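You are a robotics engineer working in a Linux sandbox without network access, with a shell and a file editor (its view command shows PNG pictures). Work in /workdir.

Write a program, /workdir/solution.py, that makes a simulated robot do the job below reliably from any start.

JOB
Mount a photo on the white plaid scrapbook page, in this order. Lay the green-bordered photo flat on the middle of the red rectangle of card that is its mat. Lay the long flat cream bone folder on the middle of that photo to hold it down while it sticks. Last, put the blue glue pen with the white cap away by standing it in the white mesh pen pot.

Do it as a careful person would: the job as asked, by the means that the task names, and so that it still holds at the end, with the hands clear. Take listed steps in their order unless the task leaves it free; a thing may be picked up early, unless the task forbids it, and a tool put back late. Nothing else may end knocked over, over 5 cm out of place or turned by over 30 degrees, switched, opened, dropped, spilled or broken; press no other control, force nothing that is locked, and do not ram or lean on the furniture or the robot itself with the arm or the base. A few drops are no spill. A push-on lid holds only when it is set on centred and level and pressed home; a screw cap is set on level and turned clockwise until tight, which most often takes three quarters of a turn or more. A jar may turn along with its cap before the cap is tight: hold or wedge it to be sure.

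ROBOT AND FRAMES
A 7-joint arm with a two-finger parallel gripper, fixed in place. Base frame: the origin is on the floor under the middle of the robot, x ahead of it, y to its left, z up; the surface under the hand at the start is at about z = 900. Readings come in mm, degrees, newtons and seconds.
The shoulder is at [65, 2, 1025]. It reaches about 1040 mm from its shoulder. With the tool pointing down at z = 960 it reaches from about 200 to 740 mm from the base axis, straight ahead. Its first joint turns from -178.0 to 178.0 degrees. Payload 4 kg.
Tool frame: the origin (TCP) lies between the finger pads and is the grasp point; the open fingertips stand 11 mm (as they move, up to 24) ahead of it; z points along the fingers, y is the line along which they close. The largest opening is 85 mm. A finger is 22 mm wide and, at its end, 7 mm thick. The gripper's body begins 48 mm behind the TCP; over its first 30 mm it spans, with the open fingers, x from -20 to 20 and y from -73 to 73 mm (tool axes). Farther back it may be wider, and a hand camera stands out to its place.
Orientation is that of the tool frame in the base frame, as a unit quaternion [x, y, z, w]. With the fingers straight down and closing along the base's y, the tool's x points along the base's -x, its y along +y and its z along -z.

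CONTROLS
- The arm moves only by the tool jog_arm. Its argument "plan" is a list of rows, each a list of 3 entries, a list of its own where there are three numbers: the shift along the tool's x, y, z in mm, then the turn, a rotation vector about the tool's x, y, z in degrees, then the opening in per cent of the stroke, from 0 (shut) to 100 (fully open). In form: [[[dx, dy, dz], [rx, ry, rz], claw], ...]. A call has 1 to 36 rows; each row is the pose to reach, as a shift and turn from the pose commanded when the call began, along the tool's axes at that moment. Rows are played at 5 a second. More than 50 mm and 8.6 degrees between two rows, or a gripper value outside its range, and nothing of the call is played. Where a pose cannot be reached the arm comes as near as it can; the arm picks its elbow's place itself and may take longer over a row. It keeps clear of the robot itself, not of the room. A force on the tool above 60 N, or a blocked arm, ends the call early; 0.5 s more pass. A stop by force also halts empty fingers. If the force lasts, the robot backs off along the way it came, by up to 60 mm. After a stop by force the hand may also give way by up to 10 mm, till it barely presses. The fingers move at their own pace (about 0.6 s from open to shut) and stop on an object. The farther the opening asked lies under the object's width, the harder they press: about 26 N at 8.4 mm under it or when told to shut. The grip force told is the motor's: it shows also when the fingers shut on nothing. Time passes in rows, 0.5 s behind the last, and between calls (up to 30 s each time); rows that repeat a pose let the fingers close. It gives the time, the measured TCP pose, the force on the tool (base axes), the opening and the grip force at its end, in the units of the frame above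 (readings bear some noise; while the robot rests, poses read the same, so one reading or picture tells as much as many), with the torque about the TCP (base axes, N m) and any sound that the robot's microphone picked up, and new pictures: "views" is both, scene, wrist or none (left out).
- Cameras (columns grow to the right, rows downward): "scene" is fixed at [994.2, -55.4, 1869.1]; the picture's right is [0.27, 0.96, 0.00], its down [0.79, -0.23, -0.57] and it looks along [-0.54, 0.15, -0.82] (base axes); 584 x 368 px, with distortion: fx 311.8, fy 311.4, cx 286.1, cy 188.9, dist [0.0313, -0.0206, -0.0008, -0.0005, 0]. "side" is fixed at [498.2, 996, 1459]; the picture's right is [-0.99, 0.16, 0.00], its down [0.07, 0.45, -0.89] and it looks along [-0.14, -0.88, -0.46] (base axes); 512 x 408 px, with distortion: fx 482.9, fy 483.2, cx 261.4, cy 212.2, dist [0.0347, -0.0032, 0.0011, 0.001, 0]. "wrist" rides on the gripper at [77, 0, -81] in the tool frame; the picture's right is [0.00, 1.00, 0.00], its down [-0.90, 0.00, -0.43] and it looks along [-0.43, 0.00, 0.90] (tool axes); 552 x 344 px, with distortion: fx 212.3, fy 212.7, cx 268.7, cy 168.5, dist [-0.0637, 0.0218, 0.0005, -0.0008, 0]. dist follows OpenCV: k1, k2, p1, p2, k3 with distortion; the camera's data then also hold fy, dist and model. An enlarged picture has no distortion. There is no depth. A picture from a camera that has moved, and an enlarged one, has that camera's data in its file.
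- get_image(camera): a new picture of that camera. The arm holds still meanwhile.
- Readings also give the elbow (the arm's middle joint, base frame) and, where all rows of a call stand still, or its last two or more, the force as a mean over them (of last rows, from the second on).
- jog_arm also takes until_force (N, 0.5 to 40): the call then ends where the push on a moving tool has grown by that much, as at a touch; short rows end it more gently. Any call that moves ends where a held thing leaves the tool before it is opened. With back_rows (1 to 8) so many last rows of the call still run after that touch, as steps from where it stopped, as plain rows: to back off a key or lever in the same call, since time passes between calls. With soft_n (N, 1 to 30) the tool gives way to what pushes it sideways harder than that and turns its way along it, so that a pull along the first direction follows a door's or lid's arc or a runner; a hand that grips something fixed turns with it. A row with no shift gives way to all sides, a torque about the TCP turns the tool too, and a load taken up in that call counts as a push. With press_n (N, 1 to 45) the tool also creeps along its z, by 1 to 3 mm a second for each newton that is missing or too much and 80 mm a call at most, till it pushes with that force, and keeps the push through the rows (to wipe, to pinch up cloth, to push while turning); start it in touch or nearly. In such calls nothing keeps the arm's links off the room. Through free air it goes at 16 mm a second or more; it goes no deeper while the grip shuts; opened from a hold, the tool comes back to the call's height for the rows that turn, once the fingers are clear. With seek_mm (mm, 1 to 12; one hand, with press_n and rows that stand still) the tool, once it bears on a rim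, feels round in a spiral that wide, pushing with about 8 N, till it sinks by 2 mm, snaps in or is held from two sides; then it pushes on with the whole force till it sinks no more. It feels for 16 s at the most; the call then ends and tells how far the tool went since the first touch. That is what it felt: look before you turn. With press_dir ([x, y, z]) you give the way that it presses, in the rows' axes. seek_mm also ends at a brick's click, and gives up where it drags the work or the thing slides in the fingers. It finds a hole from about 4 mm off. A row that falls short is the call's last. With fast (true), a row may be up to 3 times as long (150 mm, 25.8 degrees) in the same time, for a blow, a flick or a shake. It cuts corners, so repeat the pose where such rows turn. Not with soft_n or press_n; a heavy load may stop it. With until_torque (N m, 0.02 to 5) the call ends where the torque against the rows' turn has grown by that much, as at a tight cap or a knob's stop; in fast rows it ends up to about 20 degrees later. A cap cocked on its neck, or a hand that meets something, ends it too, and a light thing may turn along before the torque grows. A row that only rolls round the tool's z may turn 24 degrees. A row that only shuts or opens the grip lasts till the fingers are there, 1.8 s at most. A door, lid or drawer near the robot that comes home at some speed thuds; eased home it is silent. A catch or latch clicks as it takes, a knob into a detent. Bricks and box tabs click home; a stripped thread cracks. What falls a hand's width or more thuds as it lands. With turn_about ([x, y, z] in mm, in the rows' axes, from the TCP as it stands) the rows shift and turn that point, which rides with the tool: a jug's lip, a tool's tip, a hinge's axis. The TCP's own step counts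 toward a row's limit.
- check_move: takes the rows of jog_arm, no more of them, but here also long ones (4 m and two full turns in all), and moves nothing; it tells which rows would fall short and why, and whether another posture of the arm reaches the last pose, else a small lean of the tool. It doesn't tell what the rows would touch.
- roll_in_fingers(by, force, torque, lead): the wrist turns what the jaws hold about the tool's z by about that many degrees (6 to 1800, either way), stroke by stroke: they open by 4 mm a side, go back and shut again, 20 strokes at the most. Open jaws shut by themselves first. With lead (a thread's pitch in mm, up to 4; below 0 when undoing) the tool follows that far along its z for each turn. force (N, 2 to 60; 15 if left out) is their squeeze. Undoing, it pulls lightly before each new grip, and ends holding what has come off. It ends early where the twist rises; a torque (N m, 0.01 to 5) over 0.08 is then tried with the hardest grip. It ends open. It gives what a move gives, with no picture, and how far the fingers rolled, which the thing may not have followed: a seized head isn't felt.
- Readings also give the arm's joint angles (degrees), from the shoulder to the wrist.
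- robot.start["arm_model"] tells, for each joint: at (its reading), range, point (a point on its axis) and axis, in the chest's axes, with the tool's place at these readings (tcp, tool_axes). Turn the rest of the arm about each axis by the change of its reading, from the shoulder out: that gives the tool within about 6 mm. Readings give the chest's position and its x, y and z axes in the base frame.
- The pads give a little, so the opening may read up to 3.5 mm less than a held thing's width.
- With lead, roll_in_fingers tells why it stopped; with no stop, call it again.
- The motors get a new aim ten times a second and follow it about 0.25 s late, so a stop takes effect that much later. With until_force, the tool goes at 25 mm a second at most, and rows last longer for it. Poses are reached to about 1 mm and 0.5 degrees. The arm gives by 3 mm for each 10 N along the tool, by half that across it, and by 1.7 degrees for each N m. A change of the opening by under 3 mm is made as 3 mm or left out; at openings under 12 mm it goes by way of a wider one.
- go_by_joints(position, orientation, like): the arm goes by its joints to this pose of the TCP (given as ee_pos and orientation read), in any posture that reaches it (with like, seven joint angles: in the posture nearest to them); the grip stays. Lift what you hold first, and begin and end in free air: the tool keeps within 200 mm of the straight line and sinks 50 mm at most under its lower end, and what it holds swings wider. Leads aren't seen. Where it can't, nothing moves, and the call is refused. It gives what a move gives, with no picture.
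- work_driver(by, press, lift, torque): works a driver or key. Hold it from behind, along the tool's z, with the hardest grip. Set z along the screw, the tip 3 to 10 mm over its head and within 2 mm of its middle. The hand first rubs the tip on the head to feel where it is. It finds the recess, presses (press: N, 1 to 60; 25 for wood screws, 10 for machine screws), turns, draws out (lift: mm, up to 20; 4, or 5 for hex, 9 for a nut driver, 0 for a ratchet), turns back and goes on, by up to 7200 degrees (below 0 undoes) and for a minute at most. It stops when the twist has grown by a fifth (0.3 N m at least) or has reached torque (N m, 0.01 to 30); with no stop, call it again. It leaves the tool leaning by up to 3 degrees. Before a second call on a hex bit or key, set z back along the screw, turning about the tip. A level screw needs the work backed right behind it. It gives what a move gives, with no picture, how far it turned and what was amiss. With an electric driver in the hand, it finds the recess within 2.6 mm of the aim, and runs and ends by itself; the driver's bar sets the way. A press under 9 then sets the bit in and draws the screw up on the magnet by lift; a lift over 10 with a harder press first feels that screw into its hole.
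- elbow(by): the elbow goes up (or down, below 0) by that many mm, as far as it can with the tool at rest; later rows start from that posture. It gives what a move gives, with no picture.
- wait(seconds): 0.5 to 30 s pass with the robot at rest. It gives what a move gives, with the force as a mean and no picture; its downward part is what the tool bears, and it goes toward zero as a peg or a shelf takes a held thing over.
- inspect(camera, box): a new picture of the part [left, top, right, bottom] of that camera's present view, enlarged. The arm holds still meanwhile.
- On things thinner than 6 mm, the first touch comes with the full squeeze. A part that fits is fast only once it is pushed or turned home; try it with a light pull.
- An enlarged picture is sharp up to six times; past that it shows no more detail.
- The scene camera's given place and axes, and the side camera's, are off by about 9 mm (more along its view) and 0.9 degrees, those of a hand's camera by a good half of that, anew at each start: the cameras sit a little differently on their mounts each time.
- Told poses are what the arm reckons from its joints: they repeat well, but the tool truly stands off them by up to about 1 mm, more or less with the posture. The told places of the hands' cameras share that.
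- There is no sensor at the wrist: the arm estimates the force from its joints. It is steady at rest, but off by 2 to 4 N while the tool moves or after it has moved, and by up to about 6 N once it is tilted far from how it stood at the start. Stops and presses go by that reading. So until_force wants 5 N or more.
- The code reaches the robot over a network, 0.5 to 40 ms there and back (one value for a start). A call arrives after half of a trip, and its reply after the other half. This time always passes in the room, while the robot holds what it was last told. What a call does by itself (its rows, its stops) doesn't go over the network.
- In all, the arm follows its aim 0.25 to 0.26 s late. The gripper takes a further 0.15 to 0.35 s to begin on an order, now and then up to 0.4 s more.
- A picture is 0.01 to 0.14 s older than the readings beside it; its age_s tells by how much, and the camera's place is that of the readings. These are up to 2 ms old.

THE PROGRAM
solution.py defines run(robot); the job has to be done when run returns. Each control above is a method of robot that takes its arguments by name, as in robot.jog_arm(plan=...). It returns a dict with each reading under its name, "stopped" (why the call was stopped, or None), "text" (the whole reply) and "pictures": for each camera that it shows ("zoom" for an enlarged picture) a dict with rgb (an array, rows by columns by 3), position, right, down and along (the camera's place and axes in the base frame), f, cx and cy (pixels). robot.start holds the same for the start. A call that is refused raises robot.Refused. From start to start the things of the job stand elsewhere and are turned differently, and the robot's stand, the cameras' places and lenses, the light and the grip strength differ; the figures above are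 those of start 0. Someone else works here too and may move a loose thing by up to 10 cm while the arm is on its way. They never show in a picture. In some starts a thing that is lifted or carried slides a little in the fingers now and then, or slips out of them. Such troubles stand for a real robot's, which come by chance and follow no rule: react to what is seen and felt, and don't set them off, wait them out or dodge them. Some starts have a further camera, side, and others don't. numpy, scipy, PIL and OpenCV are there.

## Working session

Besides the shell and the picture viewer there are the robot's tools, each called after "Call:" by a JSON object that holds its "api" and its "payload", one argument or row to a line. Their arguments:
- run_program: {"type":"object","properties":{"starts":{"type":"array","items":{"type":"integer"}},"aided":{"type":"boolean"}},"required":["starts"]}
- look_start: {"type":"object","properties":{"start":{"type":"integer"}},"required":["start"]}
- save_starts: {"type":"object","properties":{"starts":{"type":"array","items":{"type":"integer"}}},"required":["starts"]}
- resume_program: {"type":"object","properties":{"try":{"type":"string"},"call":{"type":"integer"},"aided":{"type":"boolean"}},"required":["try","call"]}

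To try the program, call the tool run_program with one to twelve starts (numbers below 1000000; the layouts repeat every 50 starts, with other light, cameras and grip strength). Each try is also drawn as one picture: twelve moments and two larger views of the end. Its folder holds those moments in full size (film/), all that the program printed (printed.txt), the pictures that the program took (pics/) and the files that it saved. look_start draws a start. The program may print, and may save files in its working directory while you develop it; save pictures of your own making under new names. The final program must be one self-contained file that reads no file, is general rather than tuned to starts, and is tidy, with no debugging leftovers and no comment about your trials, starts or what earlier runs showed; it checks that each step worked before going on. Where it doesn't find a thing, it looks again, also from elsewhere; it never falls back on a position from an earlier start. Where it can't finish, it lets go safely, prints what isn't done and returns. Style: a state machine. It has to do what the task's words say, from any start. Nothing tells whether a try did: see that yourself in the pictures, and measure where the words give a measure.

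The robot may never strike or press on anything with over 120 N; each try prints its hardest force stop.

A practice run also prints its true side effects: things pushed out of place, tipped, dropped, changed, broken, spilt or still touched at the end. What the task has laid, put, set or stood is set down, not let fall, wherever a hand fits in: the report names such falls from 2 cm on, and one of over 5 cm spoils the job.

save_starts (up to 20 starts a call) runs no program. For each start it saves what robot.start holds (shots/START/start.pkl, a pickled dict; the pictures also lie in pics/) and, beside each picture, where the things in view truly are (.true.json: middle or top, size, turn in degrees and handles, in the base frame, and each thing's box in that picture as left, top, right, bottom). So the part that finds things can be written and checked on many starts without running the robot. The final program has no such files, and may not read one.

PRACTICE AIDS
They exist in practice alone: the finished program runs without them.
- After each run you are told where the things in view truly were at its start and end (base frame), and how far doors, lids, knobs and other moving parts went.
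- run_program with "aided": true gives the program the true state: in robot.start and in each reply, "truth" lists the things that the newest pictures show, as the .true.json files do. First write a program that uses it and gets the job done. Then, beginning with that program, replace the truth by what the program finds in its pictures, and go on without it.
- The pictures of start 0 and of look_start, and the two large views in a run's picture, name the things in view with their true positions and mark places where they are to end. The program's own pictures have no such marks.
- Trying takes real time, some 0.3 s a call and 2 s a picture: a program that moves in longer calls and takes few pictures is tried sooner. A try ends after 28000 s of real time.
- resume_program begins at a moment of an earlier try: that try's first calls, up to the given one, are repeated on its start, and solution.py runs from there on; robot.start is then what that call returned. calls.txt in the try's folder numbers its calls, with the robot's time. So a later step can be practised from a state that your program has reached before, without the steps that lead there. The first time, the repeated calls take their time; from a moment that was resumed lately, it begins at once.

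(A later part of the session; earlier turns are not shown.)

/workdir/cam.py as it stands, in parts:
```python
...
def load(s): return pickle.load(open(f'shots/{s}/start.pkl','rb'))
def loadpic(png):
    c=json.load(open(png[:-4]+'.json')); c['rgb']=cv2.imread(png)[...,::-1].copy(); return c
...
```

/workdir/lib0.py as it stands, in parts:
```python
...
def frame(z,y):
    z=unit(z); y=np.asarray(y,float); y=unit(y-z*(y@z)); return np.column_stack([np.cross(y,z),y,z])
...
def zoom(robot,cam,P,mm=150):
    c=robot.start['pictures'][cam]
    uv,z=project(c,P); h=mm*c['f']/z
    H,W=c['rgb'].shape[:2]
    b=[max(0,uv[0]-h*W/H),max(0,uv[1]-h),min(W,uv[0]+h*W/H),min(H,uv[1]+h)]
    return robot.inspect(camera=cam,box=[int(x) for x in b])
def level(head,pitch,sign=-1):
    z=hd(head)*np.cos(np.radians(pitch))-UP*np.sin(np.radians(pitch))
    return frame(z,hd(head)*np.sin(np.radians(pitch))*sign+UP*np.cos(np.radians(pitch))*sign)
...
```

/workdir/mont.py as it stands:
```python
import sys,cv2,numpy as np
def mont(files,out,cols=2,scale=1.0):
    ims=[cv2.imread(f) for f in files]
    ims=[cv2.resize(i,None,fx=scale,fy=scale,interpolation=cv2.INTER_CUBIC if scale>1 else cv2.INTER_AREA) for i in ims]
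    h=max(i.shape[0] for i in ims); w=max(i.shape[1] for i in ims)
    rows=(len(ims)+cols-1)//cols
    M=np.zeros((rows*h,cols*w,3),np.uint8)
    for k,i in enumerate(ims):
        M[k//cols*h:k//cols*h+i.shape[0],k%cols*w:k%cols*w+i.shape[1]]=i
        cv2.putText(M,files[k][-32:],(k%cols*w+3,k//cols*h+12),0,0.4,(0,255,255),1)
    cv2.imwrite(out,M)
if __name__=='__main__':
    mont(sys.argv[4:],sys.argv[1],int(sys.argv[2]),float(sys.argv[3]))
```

```bash
cd /workdir
grep -o "{'stopped.\{0,420\}" runs/008_start1/printed.txt | head -2; ls runs/008_start1/pics | grep png | tr '\n' ' '; python3 mont.py v/a.png 3 1 $(ls runs/008_start1/pics/*wrist.png | tail -9)
```

```text
{'stopped': None, 'text': 'would fall short: row 1 (row 1: joint 6 at its end (1 is at the shoulder); short by 682.0 mm and 0.0 degrees; no clear posture reaches the last pose from here)', 'would fall short': 'row 1 (row 1: joint 6 at its end (1 is at the shoulder); short by 682.0 mm and 0.0 degrees; no clear posture reaches the last pose from here)', 'truth': [{'name': 'green matted photo', 'centre': [320.0, 80.0, 900.0], 'c
000_scene.png 000_side.png 000_wrist.png 004_wrist.png 007_wrist.png 010_wrist.png 012_wrist.png 015_wrist.png 016_zoom.png 019_wrist.png 020_zoom.png 022_wrist.png 023_zoom.png 025_wrist.png 026_zoom.png 029_wrist.png 030_zoom.png 
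```

View /workdir/v/a.png

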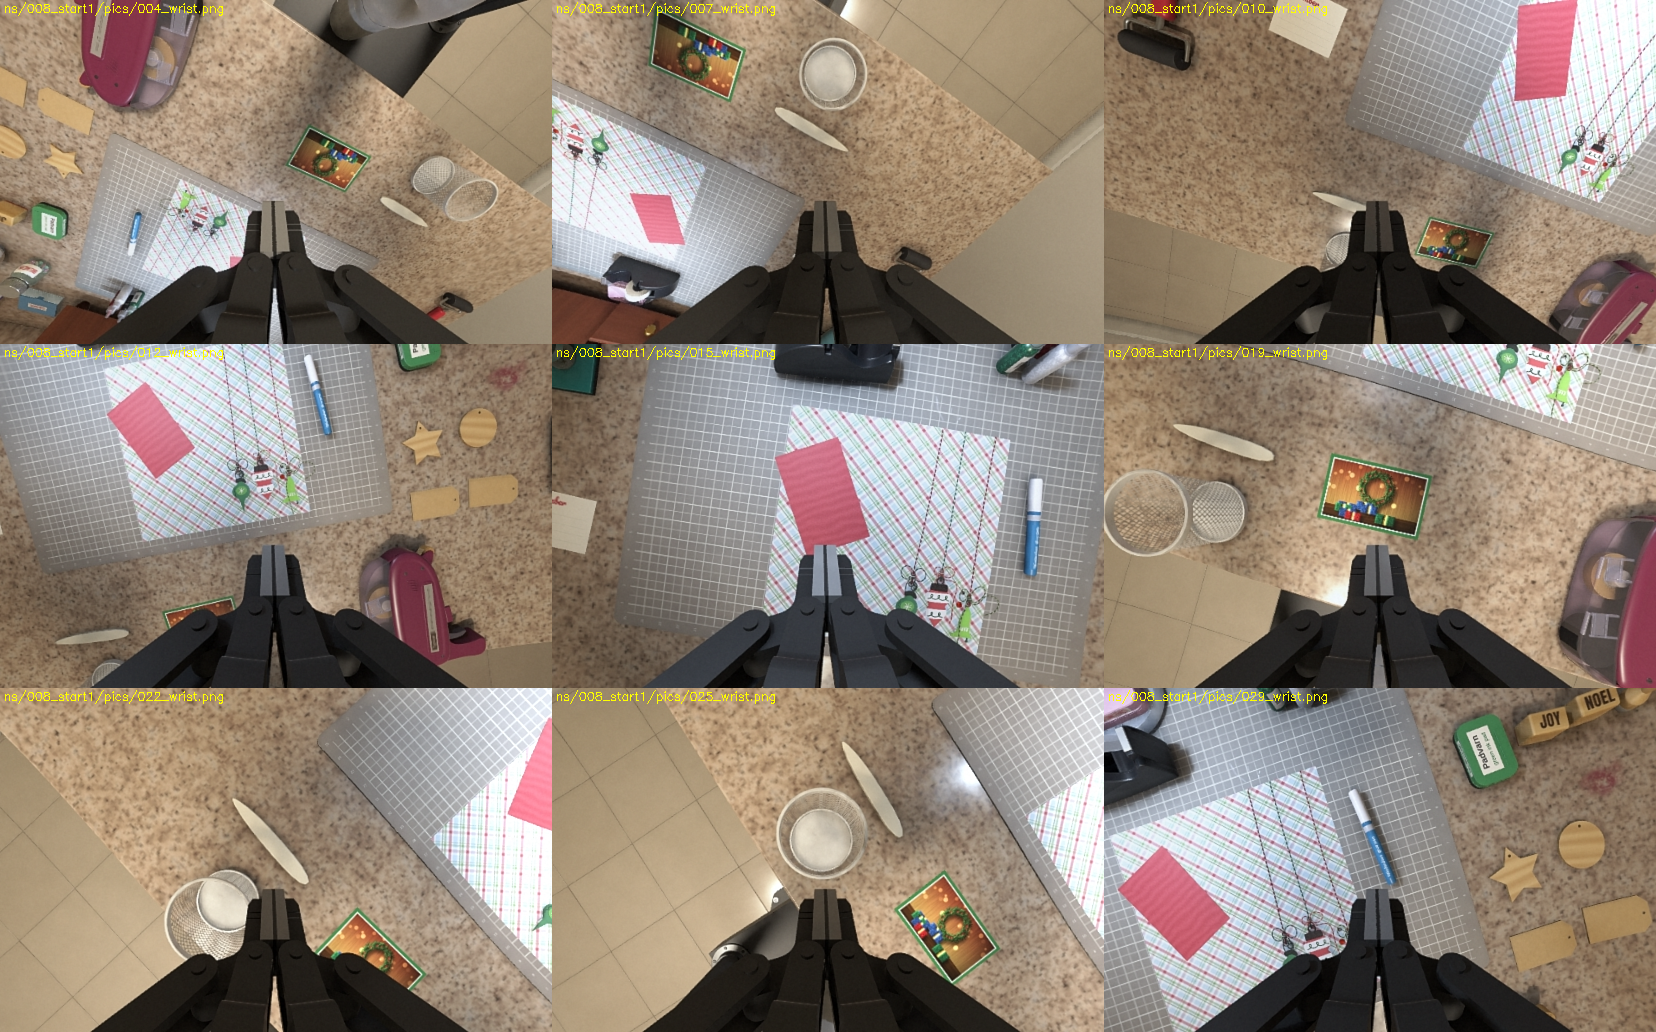

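```bash
cd /workdir; mkdir -p src; cat > src/a_geometry.py <<'E'
"""Mount a photo on a scrapbook page, weigh it down with the bone folder and put the glue pen away.

The photo is too thin to pinch off the counter, so it is slid part way over the counter's edge and
taken by its faces.  The pen is laid down once on the way, so that it can be stood cap up.
All things are found with the wrist camera.  Lengths are mm and angles degrees, in the base frame.
"""
from collections import namedtuple

import cv2
import numpy as np
from scipy.ndimage import gaussian_filter1d, map_coordinates
from scipy.optimize import least_squares, minimize
from scipy.spatial.transform import Rotation

UP = np.array([0.0, 0.0, 1.0])
COUNTER_Z = 900.0       # nominal; it is measured by sight and then by touch
STROKE = 85.0


# ------------------------------------------------------------------ geometry

def unit(v):
    return np.asarray(v, float) / np.linalg.norm(v)


def toward(heading):
    """Level unit vector."""
    return np.array([np.cos(np.radians(heading)), np.sin(np.radians(heading)), 0.0])


def heading_of(v):
    return float(np.degrees(np.arctan2(v[1], v[0])))


def wrap(angle, period=360.0):
    return (angle + period / 2) % period - period / 2


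def at_height(point, z):
    return np.array([point[0], point[1], z], float)


def turned(rotvec):
    return Rotation.from_rotvec(rotvec, degrees=True).as_matrix()


def turn_between(first, second):
    """Rotation vector, in the axes of `first`, that leads to `second`."""
    return Rotation.from_matrix(first.T @ second).as_rotvec(degrees=True)


def leaning(heading, lean):
    """Tool axes with a level closing line: the fingers point down and `lean` toward `heading`,
    and the camera is on the side of `heading`."""
    z = toward(heading) * np.sin(np.radians(lean)) - UP * np.cos(np.radians(lean))
    y = toward(heading - 90)
    return np.column_stack([np.cross(y, z), y, z])


def flat_jaws(heading, pitch):
    """Tool axes with one finger above the other: they point along `heading`, `pitch` downward."""
    z = toward(heading) * np.cos(np.radians(pitch)) - UP * np.sin(np.radians(pitch))
    x = toward(heading - 90)
    return np.column_stack([x, np.cross(z, x), z])


def tip_ahead(width):
    """How far the fingertips stand ahead of the TCP; they swing on links of 57.5 mm."""
    return float(np.sqrt(57.5 ** 2 - (width / 2 - 5.5) ** 2) - 33.0)


def hand_balls(width):
    """The gripper as balls in tool axes: rows of x, y, z and radius."""
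    tip, half = tip_ahead(width), width / 2
    knuckle = np.array([55 + 7 * width / STROKE, -63 - 18 * width / STROKE])
    joint = np.array([half + 25.5, tip - 51])
    chain = [(half + 3.5, tip - back, 6, 5) for back in (5, 13, 21, 29)]
    chain += [(half + 8, tip - 38, 6, 9), (half + 16, tip - 46, 7, 9)]
    chain += [(*(joint + share * (knuckle - joint)), 6, 8) for share in np.linspace(0, 1, 6)]
    inner, root = np.array([half + 7.5, tip - 44]), np.array([13.0, -77.0])
    chain += [(*(inner + share * (root - inner)), 12, 8) for share in np.linspace(0.15, 1, 6)]
    balls = [(sx * x, sy * y, z, r) for y, z, x, r in chain for sx in (-1, 1) for sy in (-1, 1)]
    balls += [(0, y, -85, 22) for y in (-30, 0, 30)]
    balls += [(0, 0, z, 42 if z > -150 else 48) for z in range(-120, -340, -30)]
    balls += [(82, 0, -90, 24), (-48, 0, -85, 24), (-48, 0, -105, 24), (55, 0, -152, 34)]
    return np.array(balls, float)
E
cat > src/b_view.py <<'E'


# ------------------------------------------------------------------ pictures

FEATURES = {            # of the logarithms of red, green and blue, so that exposure cancels out
    "green": lambda r, g, b: g - np.maximum(r, b),
    "red": lambda r, g, b: r - 1.5 * g + 0.5 * b,
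    "blue": lambda r, g, b: b - r,
    "pale": lambda r, g, b: 2 * g - r,
    "white": lambda r, g, b: np.minimum(r, b),
    "light": lambda r, g, b: g,
    "rosy": lambda r, g, b: r - g,
    "tan": lambda r, g, b: g - b,
}


class View:
    """One wrist picture.  `mount` is the shared error of the camera's mounting (shift, turn)."""

    def __init__(self, picture, mount, width):
        self.told_place = np.array(picture["position"], float)
        self.told_axes = np.column_stack([unit(picture[k]) for k in ("right", "down", "along")])
        self.focal = np.array([picture["f"], picture.get("fy", picture["f"])], float)
        self.centre = np.array([picture["cx"], picture["cy"]], float)
        self.dist = np.array(picture.get("dist", np.zeros(5)), float)
        self.mount = mount
        self.logs = np.log(np.asarray(picture["rgb"], np.float32) + 12)
        self.size = np.array(self.logs.shape[1::-1])
        self.hidden = self._hand_mask(width)
        self._features = {}

    def pose(self, mount=None):
        mount = self.mount if mount is None else mount
        return self.told_place + self.told_axes @ mount[:3], self.told_axes @ turned(mount[3:])

    def _pixels(self, local):
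        depth = np.maximum(local[..., 2], 1.0)
        x, y = np.clip(local[..., 0] / depth, -2, 2), np.clip(local[..., 1] / depth, -2, 2)
        k1, k2, p1, p2, k3 = self.dist
        r2 = x * x + y * y
        gain = 1 + r2 * (k1 + r2 * (k2 + r2 * k3))
        bent = np.stack([x * gain + 2 * p1 * x * y + p2 * (r2 + 2 * x * x),
                         y * gain + p1 * (r2 + 2 * y * y) + 2 * p2 * x * y], -1)
        return np.where(local[..., 2:] > 1, self.centre + self.focal * bent, -1e3)

    def _hand_mask(self, width):
        balls = hand_balls(width)
        balls = balls[balls[:, 3] < 23]
        local = (balls[:, :3] - CAMERA_PLACE) @ CAMERA_AXES
        mask = np.zeros(self.logs.shape[:2], np.uint8)
        for pixel, depth, radius in zip(self._pixels(local), local[:, 2], balls[:, 3]):
            if depth > 35:
                size = int(self.focal[0] * (radius + 6) / depth)
                cv2.circle(mask, (int(pixel[0]), int(pixel[1])), size, 1, -1)
        return mask

    def pixels(self, points):
        place, axes = self.pose()
        return self._pixels((np.asarray(points) - place) @ axes)

    def rays(self, points):
        """Directions, in the camera's axes, in which the points are seen."""
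        place, axes = self.pose()
        return (np.asarray(points) - place) @ axes

    def feature(self, name):
        """The feature's picture, NaN where the hand is in the way."""
        if name not in self._features:
            value = FEATURES[name](*np.moveaxis(self.logs, -1, 0))
            self._features[name] = np.where(self.hidden > 0, np.nan, value).astype(np.float32)
        return self._features[name]

    def sample(self, name, points):
        """A feature at points in the room; NaN where they are out of sight."""
        pixels = self.pixels(points)
        return map_coordinates(self.feature(name), [pixels[..., 1], pixels[..., 0]], order=1, cval=np.nan)


class Patch:
    """A level grid of points; rows run along x and columns along y."""

    def __init__(self, low, high, z, step):
        self.xs, self.ys = (np.arange(low[i], high[i], step) for i in (0, 1))
        self.z, self.step = z, step

    def points(self, lift=0.0):
        x, y = np.meshgrid(self.xs, self.ys, indexing="ij")
        return np.stack([x, y, np.full_like(x, self.z + lift, dtype=float)], -1)


def blurred(image, sigma):
    """Gaussian blur that leaves NaN out."""
    seen = np.isfinite(image).astype(np.float32)
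    total = cv2.GaussianBlur(np.nan_to_num(image).astype(np.float32), (0, 0), sigma)
    return np.where(seen > 0, total / np.maximum(cv2.GaussianBlur(seen, (0, 0), sigma), 1e-6), np.nan)


def median_seen(stack):
    """Median over the first axis that leaves NaN out."""
    stack = np.sort(np.asarray(stack), axis=0)
    count = np.isfinite(stack).sum(0, keepdims=True)
    low, high = np.maximum(count - 1, 0) // 2, np.minimum(count // 2, len(stack) - 1)
    return (np.take_along_axis(stack, low, 0) + np.take_along_axis(stack, high, 0))[0] / 2


def calibrate(views, patch):
    """Fit the camera's mounting error and the counter's height to the grain of the counter,
    matched between views.  Returns (mount, height), or None if too little matches."""
    half, reach = 14, 11
    grid = patch.points()
    maps = []
    for view in views:
        light = view.sample("light", grid)
        stone = blurred(view.sample("blue", grid), 4) < -0.17
        maps.append(np.where(stone, blurred(light, 0.8) - blurred(light, 6), np.nan).astype(np.float32))
    pairs = []
    for i in range(len(views)):
        for j in range(i):
            for row in range(half + reach, len(patch.xs) - half - reach, 20):
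                for col in range(half + reach, len(patch.ys) - half - reach, 20):
                    wide = half + reach
                    small = maps[i][row - half:row + half + 1, col - half:col + half + 1]
                    large = maps[j][row - wide:row + wide + 1, col - wide:col + wide + 1]
                    if np.isnan(small).any() or np.isnan(large).any():
                        continue
                    score = cv2.matchTemplate(large, small, cv2.TM_CCOEFF_NORMED)
                    r, c = np.unravel_index(score.argmax(), score.shape)
                    if score[r, c] < 0.6 or min(r, c) == 0 or max(r, c) == 2 * reach:
                        continue
                    shift = [r - reach + peak_offset(score[r - 1:r + 2, c]),
                             c - reach + peak_offset(score[r, c - 1:c + 2]), 0]
                    here = grid[row, col]
                    pairs.append((i, j, views[i].rays(here), views[j].rays(here + patch.step * np.array(shift))))
    if len(pairs) < 25:
        return None
    first, second, rays_first, rays_second = map(np.array, zip(*pairs))

    def misfit(guess):
        places, axes = map(np.array, zip(*(view.pose(guess[:6]) for view in views)))

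        def on_counter(index, rays):
            way = np.einsum("nij,nj->ni", axes[index], rays)
            return places[index, :2] + way[:, :2] * ((guess[6] - places[index, 2]) / way[:, 2])[:, None]

        prior = np.r_[guess[:3] / 5, guess[3:6] / 0.6, (guess[6] - COUNTER_Z) / 3]
        return np.r_[(on_counter(first, rays_first) - on_counter(second, rays_second)).ravel(), 0.5 * prior]

    guess = np.r_[views[0].mount, patch.z]
    for loss in ("soft_l1", "cauchy"):
        guess = least_squares(misfit, guess, loss=loss, f_scale=0.6).x
    if np.median(np.abs(misfit(guess))) > 1.0:
        return None
    return guess[:6], float(guess[6])


def peak_offset(three):
    """Where the parabola through three samples peaks, from the middle one."""
    bend = three[0] - 2 * three[1] + three[2]
    return float(0.5 * (three[0] - three[2]) / bend) if bend < 0 else 0.0
E
sed -i 's/^STROKE = 85.0/STROKE = 85.0\nCAMERA_PLACE = np.array([77.0, 0.0, -81.0])      # of the wrist camera, in tool axes\nCAMERA_AXES = np.array([[0.0, 1.0, 0.0], [-0.903, 0.0, -0.43], [-0.43, 0.0, 0.903]]).T/' src/a_geometry.py
cat > dev.py <<'E'
import glob,json,os,time,sys
src=''.join(open(f).read() for f in sorted(glob.glob('/workdir/src/*.py')))
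exec(src)
from cam import loadpic
def truths(s):
    T={}
    for f in glob.glob(f'/workdir/shots/{s%50}/pics/*.true.json'):
        for t in json.load(open(f))['things']: T[t['name']]=t
    return T
def getviews(run,mount,width=0):
    fs=sorted(glob.glob(run+'/pics/*wrist.png')+glob.glob(run+'/pics/*zoom.png'))
    return [View(loadpic(f),mount,85 if '000_' in f else width) for f in fs]
def rgbo(v,pts):
    px=v.pixels(pts).astype(np.float32)
    return np.clip(cv2.remap(np.exp(v.logs)-12,px[...,0],px[...,1],cv2.INTER_LINEAR),0,255).astype(np.uint8)[...,::-1].copy()
E
cat > t.py <<'E'
from dev import *
rows=[]
for s in [1,2,4,5,7,10]:
    m=np.zeros(6); V=getviews(f'runs/008_start{s}',m); T=truths(s)
    t=time.time(); r=calibrate(V[:5],Patch((150,-450),(620,650),900,1.5)); print(s,np.round(r[0],2),round(r[1],2),round(time.time()-t,1))
    r2=calibrate([V[i] for i in (0,1,2,3,4,5,7,9,11,13)],Patch((150,-450),(620,650),900,1.5)); print('  all',np.round(r2[0],2),round(r2[1],2))
    m[:]=r[0]
    row=[]
    for i,n,z,off in [(6,'red matted photo',903,0),(8,'green matted photo',900.3,0),(10,'bone folder',904,0),(14,'glue pen',909,90)]:
        t=T[n]; c=np.array(t['centre']); yaw=t['yaw']+off if 'yaw' in t else heading_of(np.array(t['own_corners'][1])-t['own_corners'][0])
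        a,b=np.meshgrid(np.arange(-80,80,.4),np.arange(-50,50,.4))
        o=rgbo(V[i],at_height(c,z)+a[...,None]*toward(yaw)-b[...,None]*toward(yaw+90))
        hx,hy={6:(70,44.5),8:(70,44.5),10:(75,11),14:(60.5,7)}[i]
        for sx in(-1,1):
            for sy in(-1,1): cv2.drawMarker(o,(int(round((80+sx*hx)/.4)),int(round((50+sy*hy)/.4))),(255,0,0),0,9)
        row.append(o)
    rows.append(np.hstack(row))
cv2.imwrite('v/a.png',np.vstack(rows[:4]))
E
python3 t.py
```

```text
1 [-1.38 -2.37 11.73 -0.19  0.03  0.25] 897.72 1.2
  all [-1.46 -1.63  9.84 -0.17  0.03  0.27] 899.68
2 [ 1.16  1.78 -1.54  0.19  0.35  0.1 ] 898.64 0.5
  all [ 0.99  1.46 -1.4   0.14  0.36  0.1 ] 898.92
4 [ -4.03   2.12 -11.82  -0.12   0.46  -0.03] 899.71 0.5
  all [ -4.29   2.12 -11.67  -0.15   0.48  -0.02] 900.17
5 [ 3.98 -2.51  1.61  0.11  0.02  0.07] 900.15 0.6
  all [ 3.94 -2.16  1.72  0.16  0.02  0.09] 900.13
7 [-0.4  -3.36 -0.28  0.36 -0.06 -0.09] 898.01 0.7
  all [-0.73 -2.6  -1.87  0.38 -0.04 -0.08] 899.76
10 [ 2.970e+00  1.860e+00 -1.433e+01 -1.000e-02 -9.000e-02 -8.000e-02] 900.34 0.5
  all [  2.74   1.06 -12.3   -0.    -0.08  -0.11] 898.01
```

View /workdir/v/a.png

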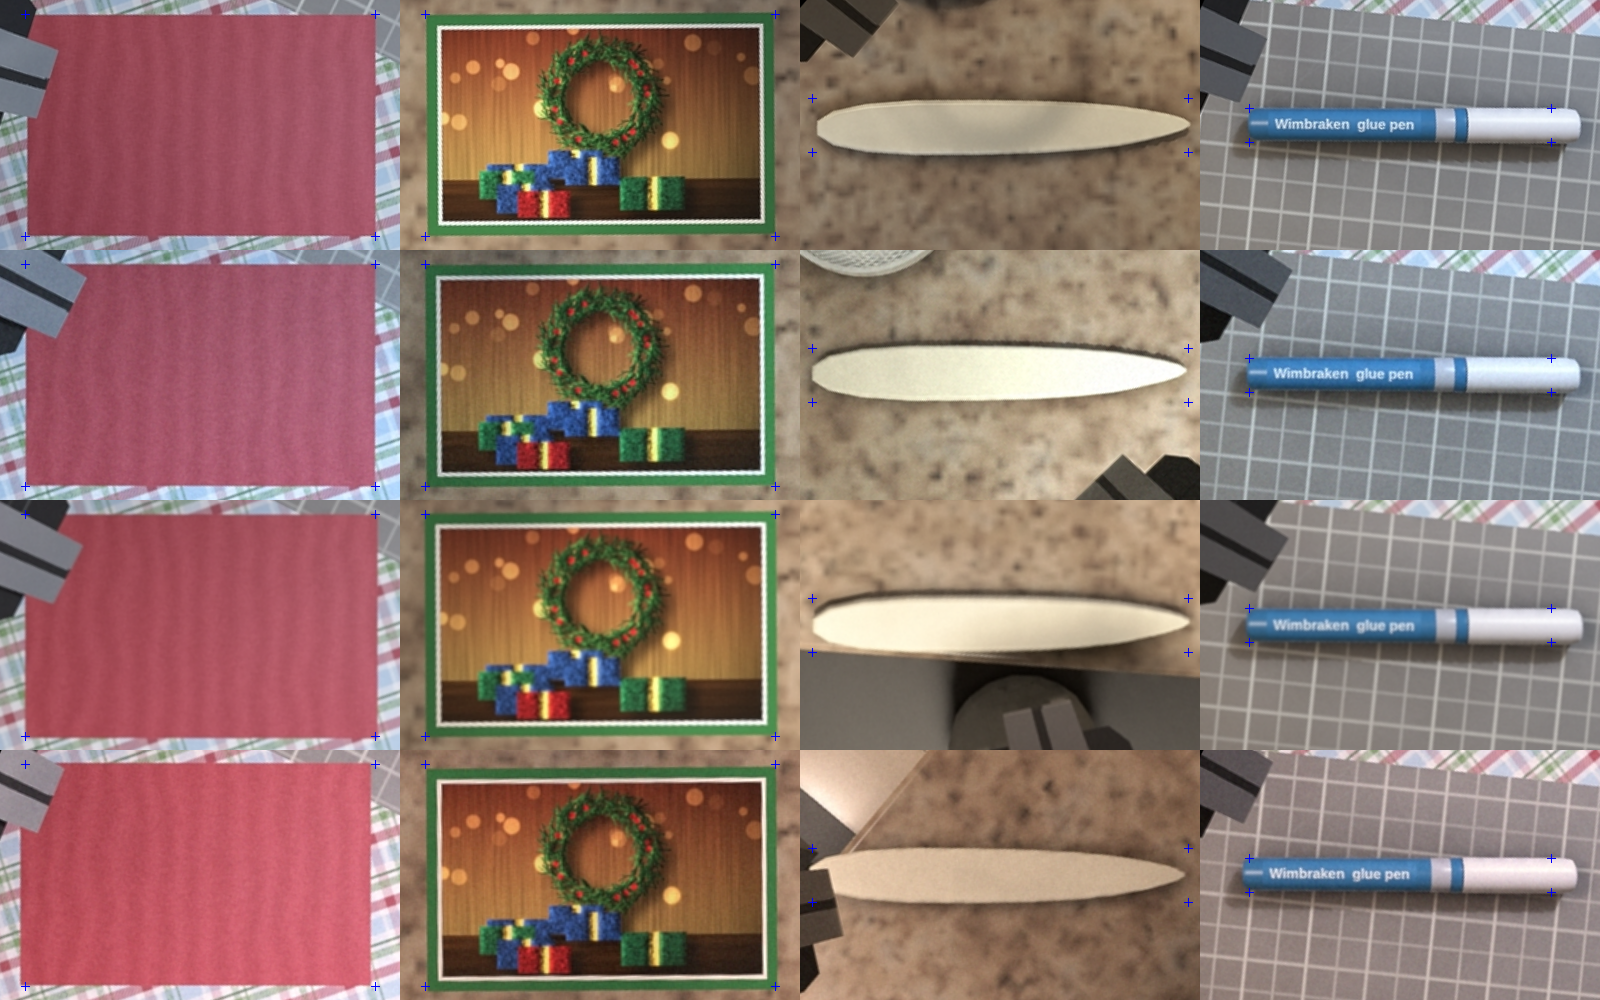

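```bash
cd /workdir; cat > src/c_shapes.py <<'E'


# ------------------------------------------------------------------ finding things by their outlines

# At each point of an outline a feature falls, in the way of the normal, by at least `drop`.
Outline = namedtuple("Outline", "feature drop points normals")
Shape = namedtuple("Shape", "name period outlines")     # period: the turn after which it looks the same
Found = namedtuple("Found", "place heading support")

PHOTO_LENGTH, PHOTO_WIDTH, PHOTO_BORDER = 140.0, 89.0, 4.6
FOLDER_LENGTH, FOLDER_WIDTH = 150.0, 22.0
PEN_FOOT, PEN_TOP, PEN_WIDTH = -66.0, 66.0, 13.4        # along the pen, from its middle toward the cap
POT_RADIUS, POT_HEIGHT = 40.0, 98.0
PAGE_RISE = 3.4                                         # the mat's top above the counter


def outline(feature, drop, corners, spacing, z=0.0, inward=False):
    """Points along a line through `corners`, which runs anticlockwise round the thing."""
    points, normals = [], []
    for start, end in zip(np.array(corners[:-1], float), np.array(corners[1:], float)):
        way = end - start
        count = max(1, round(np.linalg.norm(way) / spacing))
        for share in (np.arange(count) + 0.5) / count:
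            points.append([*(start + share * way), z])
            normals.append(unit([way[1], -way[0], 0]) * (-1 if inward else 1))
    return Outline(feature, drop, np.array(points), np.array(normals))


def oblong(inset, near=None):
    """The photo's rim; with `near`, only its part beyond that place along its length."""
    x, y = PHOTO_LENGTH / 2 - inset, PHOTO_WIDTH / 2 - inset
    if near is not None:
        return [(near, -y), (x, -y), (x, y), (near, y)]
    return [(-x, -y), (x, -y), (x, y), (-x, y), (-x, -y)]


def ring(radius):
    return [radius * toward(angle)[:2] for angle in range(0, 361, 15)]


def lens():
    side = [(-75, 3.5), (-69, 6.6), (-58, 9.1), (-44, 10.5), (-28, 11), (-10, 11), (10, 10.5),
            (30, 9.3), (48, 7.2), (63, 4.4), (75, 0.9)]
    return [(x, -y) for x, y in side] + side[::-1] + [(-75, -3.5)]


def barrel(start, end):
    half = PEN_WIDTH / 2
    return [(start, -half), (end, -half), (end, half), (start, half), (start, -half)]


PHOTO = Shape("photo", 180, [outline("green", 0.12, oblong(0), 14),
                             outline("green", 0.12, oblong(PHOTO_BORDER), 14, inward=True)])
MAT = Shape("red mat", 180, [outline("red", 0.2, oblong(0), 10)])
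FOLDER = Shape("bone folder", 360, [outline("pale", 0.13, lens(), 8, z=4.0)])
PEN = Shape("glue pen", 360, [outline("blue", 0.25, barrel(PEN_FOOT, 8.5), 6),
                              outline("white", 0.12, barrel(21.5, PEN_TOP), 9)])
POT = Shape("pen pot", 0, [outline("white", 0.1, ring(POT_RADIUS), 20, z=POT_HEIGHT - 1),
                           outline("white", 0.1, ring(POT_RADIUS - 4), 20, z=POT_HEIGHT - 1, inward=True),
                           outline("white", 0.1, ring(POT_RADIUS - 0.5), 20, z=5.0)])


def likely_places(shape, views, patch, count):
    """The best few (place, heading) of a coarse search over the patch."""
    pad = int(90 / patch.step)
    rows, cols = len(patch.xs), len(patch.ys)
    wide = Patch([patch.xs[0] - pad * patch.step, patch.ys[0] - pad * patch.step],
                 [patch.xs[-1] + (pad + 0.5) * patch.step, patch.ys[-1] + (pad + 0.5) * patch.step],
                 patch.z, patch.step)
    maps = [median_seen([blurred(view.sample(line.feature, wide.points(line.points[0, 2])), 0.6)
                         for view in views]).astype(np.float32) / line.drop for line in shape.outlines]
    best, best_heading = np.full((rows, cols), -np.inf), np.zeros((rows, cols))
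    for heading in range(0, max(shape.period, 1), 4):
        spin = turned(heading * UP)
        total = np.zeros((rows, cols), np.float32)
        for line, image in zip(shape.outlines, maps):
            for point, normal in zip(line.points @ spin.T, line.normals @ spin.T):
                (r0, c0), (r1, c1) = (np.rint((point + side * normal)[:2] / patch.step).astype(int) + pad
                                      for side in (-2.4, 2.8))
                fall = image[r0:r0 + rows, c0:c0 + cols] - image[r1:r1 + rows, c1:c1 + cols]
                total += np.clip(cv2.patchNaNs(fall, 0), -1, 1.5)
        best_heading[total > best] = heading
        best = np.maximum(best, total)
    places = []
    for _ in range(count):
        row, col = np.unravel_index(best.argmax(), best.shape)
        places.append((np.array([patch.xs[row], patch.ys[col], patch.z]), best_heading[row, col]))
        best[max(row - 6, 0):row + 7, max(col - 6, 0):col + 7] = -np.inf
    return places


def fit(shape, views, place, heading, reaches=(5.0, 3.0, 2.0)):
    """Draw the outline onto the edges near it.  The support is the share of it that lies on edges."""
    place, step = np.array(place, float), 0.25
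    for reach in reaches:
        spin = turned(heading * UP)
        offsets = np.arange(-reach - 2, reach + 2.01, step)
        rows, misses, strong, seen = [], [], [], []
        for line in shape.outlines:
            arms, normals = line.points @ spin.T, line.normals @ spin.T
            along = np.cross(normals, UP)[:, None, None] * np.array([-1.5, 0, 1.5])[:, None]
            probes = place + arms[:, None, None] + normals[:, None, None] * offsets[:, None, None] + along
            profiles = np.array([view.sample(line.feature, probes).mean(-1) for view in views])
            visible = np.isfinite(profiles).all(-1)
            profiles = gaussian_filter1d(np.nan_to_num(profiles), 2.0, axis=-1)
            slope = -np.gradient(profiles, axis=-1)[..., 8:-8]
            edge = slope.argmax(-1)[..., None]
            fall = np.take_along_axis(profiles[..., :-16] - profiles[..., 16:], edge, -1)[..., 0]
            edge = edge[..., 0]
            strong.append(visible & (fall > 0.7 * line.drop) & (edge > 0) & (edge < slope.shape[-1] - 1))
            misses.append(offsets[8:-8][edge])
            seen.append(visible)
            rows.append(np.column_stack([normals[:, :2], np.cross(arms, normals)[:, 2] * np.pi / 180]))
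        rows, misses, strong, seen = np.vstack(rows), np.hstack(misses), np.hstack(strong), np.hstack(seen)
        change = np.zeros(3)
        for _ in range(6):
            weights = strong / (1 + ((misses - rows @ change) / (0.4 * reach)) ** 2)
            normal = (rows.T * weights.sum(0)) @ rows + 0.02 * np.eye(3)
            change = np.linalg.solve(normal, rows.T @ (weights * misses).sum(0))
        place[:2] += change[:2]
        heading += change[2]
    agrees = strong & (np.abs(misses - rows @ change) < 1.7)
    shares = agrees.sum(1) / np.maximum(seen.sum(1), 0.8 * seen.shape[1])
    return Found(place, wrap(heading), float(shares.max()))


def find(shape, views, patch):
    """The best supported pose of the shape in the patch."""
    fits = [fit(shape, views, place, heading) for place, heading in likely_places(shape, views, patch, 4)]
    return max(fits, key=lambda found: found.support)
E
cat > t.py <<'E'
from dev import *
def err(f,T,n):
    t=T[n]; c=np.array(t['centre'],float)
    if n=='glue pen': yaw=t['yaw']+90; c=c+5.5*toward(yaw)
    elif 'yaw' in t: yaw=t['yaw']
    else: yaw=heading_of(np.array(t['own_corners'][1])-t['own_corners'][0])
    per={'pen pot':1e-3,'glue pen':360,'bone folder':360}.get(n,180)
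    return '%6.1f %6.1f %5.1f s%.2f'%(*(f.place-c)[:2],wrap(f.heading-yaw,per),f.support)
if __name__=='__main__':
  for s in [1,2,4,5,7,10]:
    m=np.zeros(6); V=getviews(f'runs/008_start{s}',m); T=truths(s)
    r=calibrate(V[:5],Patch((150,-450),(620,650),900,1.5)); m[:]=r[0]; z=r[1]
    for i,n,S,dz in [(5,'red matted photo',MAT,3.4),(7,'green matted photo',PHOTO,.3),(9,'bone folder',FOLDER,0),(11,'pen pot',POT,0),(13,'glue pen',PEN,9)]:
        t=time.time(); P=Patch((130,-450),(880,650),z+dz,2.0)
        L=likely_places(S,V[:5],P,4); F=sorted([fit(S,V[:5],*l) for l in L],key=lambda f:-f.support); f=F[0]
        sec=[g.support for g in F if np.linalg.norm(g.place-f.place)>15]
        c=np.array(T[n]['centre'][:2])
        g=find(S,[V[i]],Patch(c-140,c+140,z+dz,2.0)); h=fit(S,[V[i+1]],g.place,g.heading)
        print(s,n[:9].ljust(9),err(f,T,n),'2nd %.2f'%max(sec+[0]),'|',err(g,T,n),'|',err(h,T,n),'%.1fs'%(time.time()-t))
E
python3 t.py
```

```text
1 red matte    1.2    0.7  -0.0 s1.00 2nd 0.68 |    0.7    0.8  -0.1 s0.97 |    0.4    0.2  -0.0 s1.00 1.0s
1 green mat    0.6    0.7   0.3 s0.81 2nd 0.50 |    0.7    0.4   0.3 s0.80 |    0.3   -0.1   0.3 s0.96 1.9s
1 bone fold    0.1    1.9   0.8 s1.00 2nd 0.81 |    0.7    2.2   0.6 s1.00 |    0.7    1.7   0.5 s0.98 1.7s
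1 pen pot      0.6   -0.9   0.0 s0.50 2nd 0.33 |   -0.6    3.5   0.0 s0.55 |   -0.5    3.5   0.0 s0.60 0.8s
1 glue pen     2.3    0.6  -0.3 s0.97 2nd 0.80 |    0.7    0.6  -0.2 s1.00 |    0.5    0.3  -0.5 s1.00 1.6s
2 red matte    0.9    1.3  -0.1 s0.96 2nd 0.39 |    0.1    0.8  -0.3 s0.97 |   -0.0    0.2  -0.1 s1.00 1.0s
2 green mat    0.9    1.5   0.3 s0.76 2nd 0.45 |    0.6    0.4   0.3 s0.75 |   -0.1    0.0   0.3 s0.97 1.2s
2 bone fold    0.9    0.7   0.5 s1.00 2nd 0.83 |    1.1    0.8   0.4 s1.00 |    1.2    0.2   0.3 s1.00 1.3s
2 pen pot     -1.6    0.5  -0.0 s0.52 2nd 0.32 |   -1.2   -0.4   0.0 s0.56 |   -0.8    0.9   0.0 s0.52 0.6s
2 glue pen     1.2    1.2   0.1 s0.62 2nd 0.60 |   -0.1    0.9  -0.1 s1.00 |   -0.2    0.5  -0.5 s1.00 1.5s
4 red matte    1.8    0.7   0.1 s0.98 2nd 0.43 |    0.8    0.4  -0.1 s0.97 |    0.6   -0.0  -0.1 s1.00 0.9s
4 green mat    1.0    0.9   0.4 s0.61 2nd 0.42 |    1.0    0.4   0.2 s0.69 |    0.2   -0.2   0.3 s0.97 1.6s
4 bone fold    0.4    1.2   0.2 s0.81 2nd 0.71 |    0.5   -0.1   0.4 s0.90 |    0.7   -0.5   0.3 s0.98 1.3s
4 pen pot     -1.3   -0.6  -0.0 s0.49 2nd 0.35 |   -1.6    0.2   0.0 s0.61 |   -1.7    0.5   0.0 s0.52 0.6s
4 glue pen     2.1   -0.8  -0.3 s0.85 2nd 0.78 |    0.1    0.2  -0.0 s0.97 |   -0.1    0.0  -0.4 s1.00 1.5s
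5 red matte   -1.6   -0.2   0.1 s0.98 2nd 0.65 |   -2.2    0.1  -0.3 s0.95 |   -2.1   -0.4  -0.1 s0.98 1.0s
5 green mat   -0.9   -0.0   0.2 s0.66 2nd 0.37 |   -1.2   -0.1   0.3 s0.69 |   -1.9   -0.7   0.3 s0.96 1.3s
5 bone fold   -1.5    0.2   0.0 s0.98 2nd 0.52 |    1.4    1.7   0.0 s0.97 |    0.3    0.2   0.0 s0.97 1.4s
5 pen pot     -2.3   -2.3  -0.0 s0.54 2nd 0.32 |   -2.3    1.4   0.0 s0.51 |   -2.1    1.6   0.0 s0.58 0.6s
5 glue pen     0.3   -0.1  -0.7 s0.97 2nd 0.80 |   -1.7    0.5   0.0 s1.00 |   -1.7    0.2  -0.4 s1.00 1.5s
7 red matte   -0.3    0.0   0.0 s1.00 2nd 0.52 |   -0.1   -0.2  -0.1 s0.95 |   -0.4   -0.6  -0.0 s1.00 0.8s
7 green mat    0.0   -0.3   0.2 s0.82 2nd 0.47 |    0.1   -1.0   0.5 s0.89 |   -0.2   -1.3   0.4 s1.00 1.2s
7 bone fold    0.9   -0.7   0.2 s0.98 2nd 0.79 |    0.5   -0.1   0.1 s1.00 |    0.7   -0.7   0.2 s1.00 1.4s
7 pen pot     -1.9   -2.3  -0.0 s0.54 2nd 0.27 |   -1.9    1.6  -0.0 s0.62 |   -1.5    1.5  -0.0 s0.60 0.6s
7 glue pen     1.3   -0.5  -0.3 s1.00 2nd 0.80 |    0.1    0.1  -0.1 s1.00 |   -0.1   -0.4  -0.4 s1.00 1.5s
10 red matte   -2.6    0.7  -0.1 s0.98 2nd 0.52 |   -2.9    0.0  -0.2 s0.97 |   -2.9   -0.5  -0.1 s1.00 0.9s
10 green mat   -1.5    0.7  -0.2 s0.60 2nd 0.34 |   -2.4   -0.1  -0.5 s0.69 |   -2.6   -0.9  -0.1 s0.96 1.3s
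10 bone fold   -2.0   -0.4  -0.1 s1.00 2nd 0.88 |   -1.9   -1.4  -0.4 s0.98 |   -1.5   -2.0  -0.3 s0.98 1.5s
10 pen pot     -4.0   -1.0   0.0 s0.56 2nd 0.44 |   -3.2    0.6  -0.0 s0.54 |   -3.1    0.4  -0.0 s0.61 0.8s
10 glue pen    -2.8    1.7  -0.6 s0.85 2nd 0.83 |   -2.8    1.0  -0.0 s1.00 |   -2.8    0.6  -0.4 s0.97 1.6s
```

```bash
cd /workdir; cat > t2.py <<'E'
from dev import *
from t import err
rows=[]
for s in [1,4,5,10]:
    m=np.zeros(6); V=getviews(f'runs/008_start{s}',m); T=truths(s)
    r=calibrate(V[:5],Patch((150,-450),(620,650),900,1.5)); m[:]=r[0]; z=r[1]
    c=np.array(T['pen pot']['centre']); row=[]
    for i,zz in [(12,997),(12,905),(7,997),(7,905),(2,997),(2,905)]:
        P=Patch(c-60,c+60,zz,.5); o=rgbo(V[i],P.points())
        for a in range(0,360,30): cv2.circle(o,tuple(np.rint(120+80*toward(a)[:2]).astype(int)),1,(0,0,255),-1)
        row.append(o)
    rows.append(np.hstack(row))
    for n,S,dz in [('bone folder',FOLDER,0),('glue pen',PEN,9)]:
        P=Patch((130,-450),(880,650),z+dz,2.0)
        print(s,n,[err(fit(S,V[:5],*l),T,n) for l in likely_places(S,V[:5],P,4)])
cv2.imwrite('v/a.png',np.vstack(rows))
E
python3 t2.py
```

```text
1 bone folder ['   0.1    1.9   0.8 s1.00', '  -0.2  -16.7 -179.5 s0.81', '   0.2    2.6   0.8 s1.00', ' 338.6 -287.8 -43.0 s0.69']
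1 glue pen ['   2.3    0.6  -0.3 s0.97', ' -56.3   -5.1 179.2 s0.80', '  15.3    1.8  -0.2 s0.80', '  -9.3   -0.6  -0.3 s0.78']
4 bone folder ['   0.4    1.2   0.2 s0.81', '  -3.4   38.7 -177.0 s0.71', '  -3.5   39.6 -176.9 s0.71', ' 101.5 -485.3 -91.5 s0.40']
4 glue pen ['   2.1   -0.8  -0.3 s0.85', '  -9.7   -2.0  -0.4 s0.65', '  15.8    0.1  -0.7 s0.72', ' -55.3   -6.1 177.9 s0.78']
5 bone folder ['  -1.5    0.2   0.0 s0.98', '  69.9 -678.2 -41.7 s0.52', '  81.3 -678.7 -37.8 s0.45', '  51.0 -679.7 142.1 s0.50']
5 glue pen ['   0.3   -0.1  -0.7 s0.97', '   9.7    0.3  -1.1 s0.78', ' -57.9   -5.3 178.4 s0.80', ' -17.5   -1.4   0.1 s0.61']
10 bone folder ['  -2.0   -0.4  -0.1 s1.00', '  -2.1   16.0 -179.9 s0.88', '  -1.9   -1.7   0.0 s0.94', ' 380.2 -298.6 -45.9 s0.62']
10 glue pen ['  -2.8    1.7  -0.6 s0.85', ' -12.8    0.7  -0.9 s0.78', '  12.8    3.2  -0.6 s0.83', ' -59.9   -4.1 180.0 s0.72']
```

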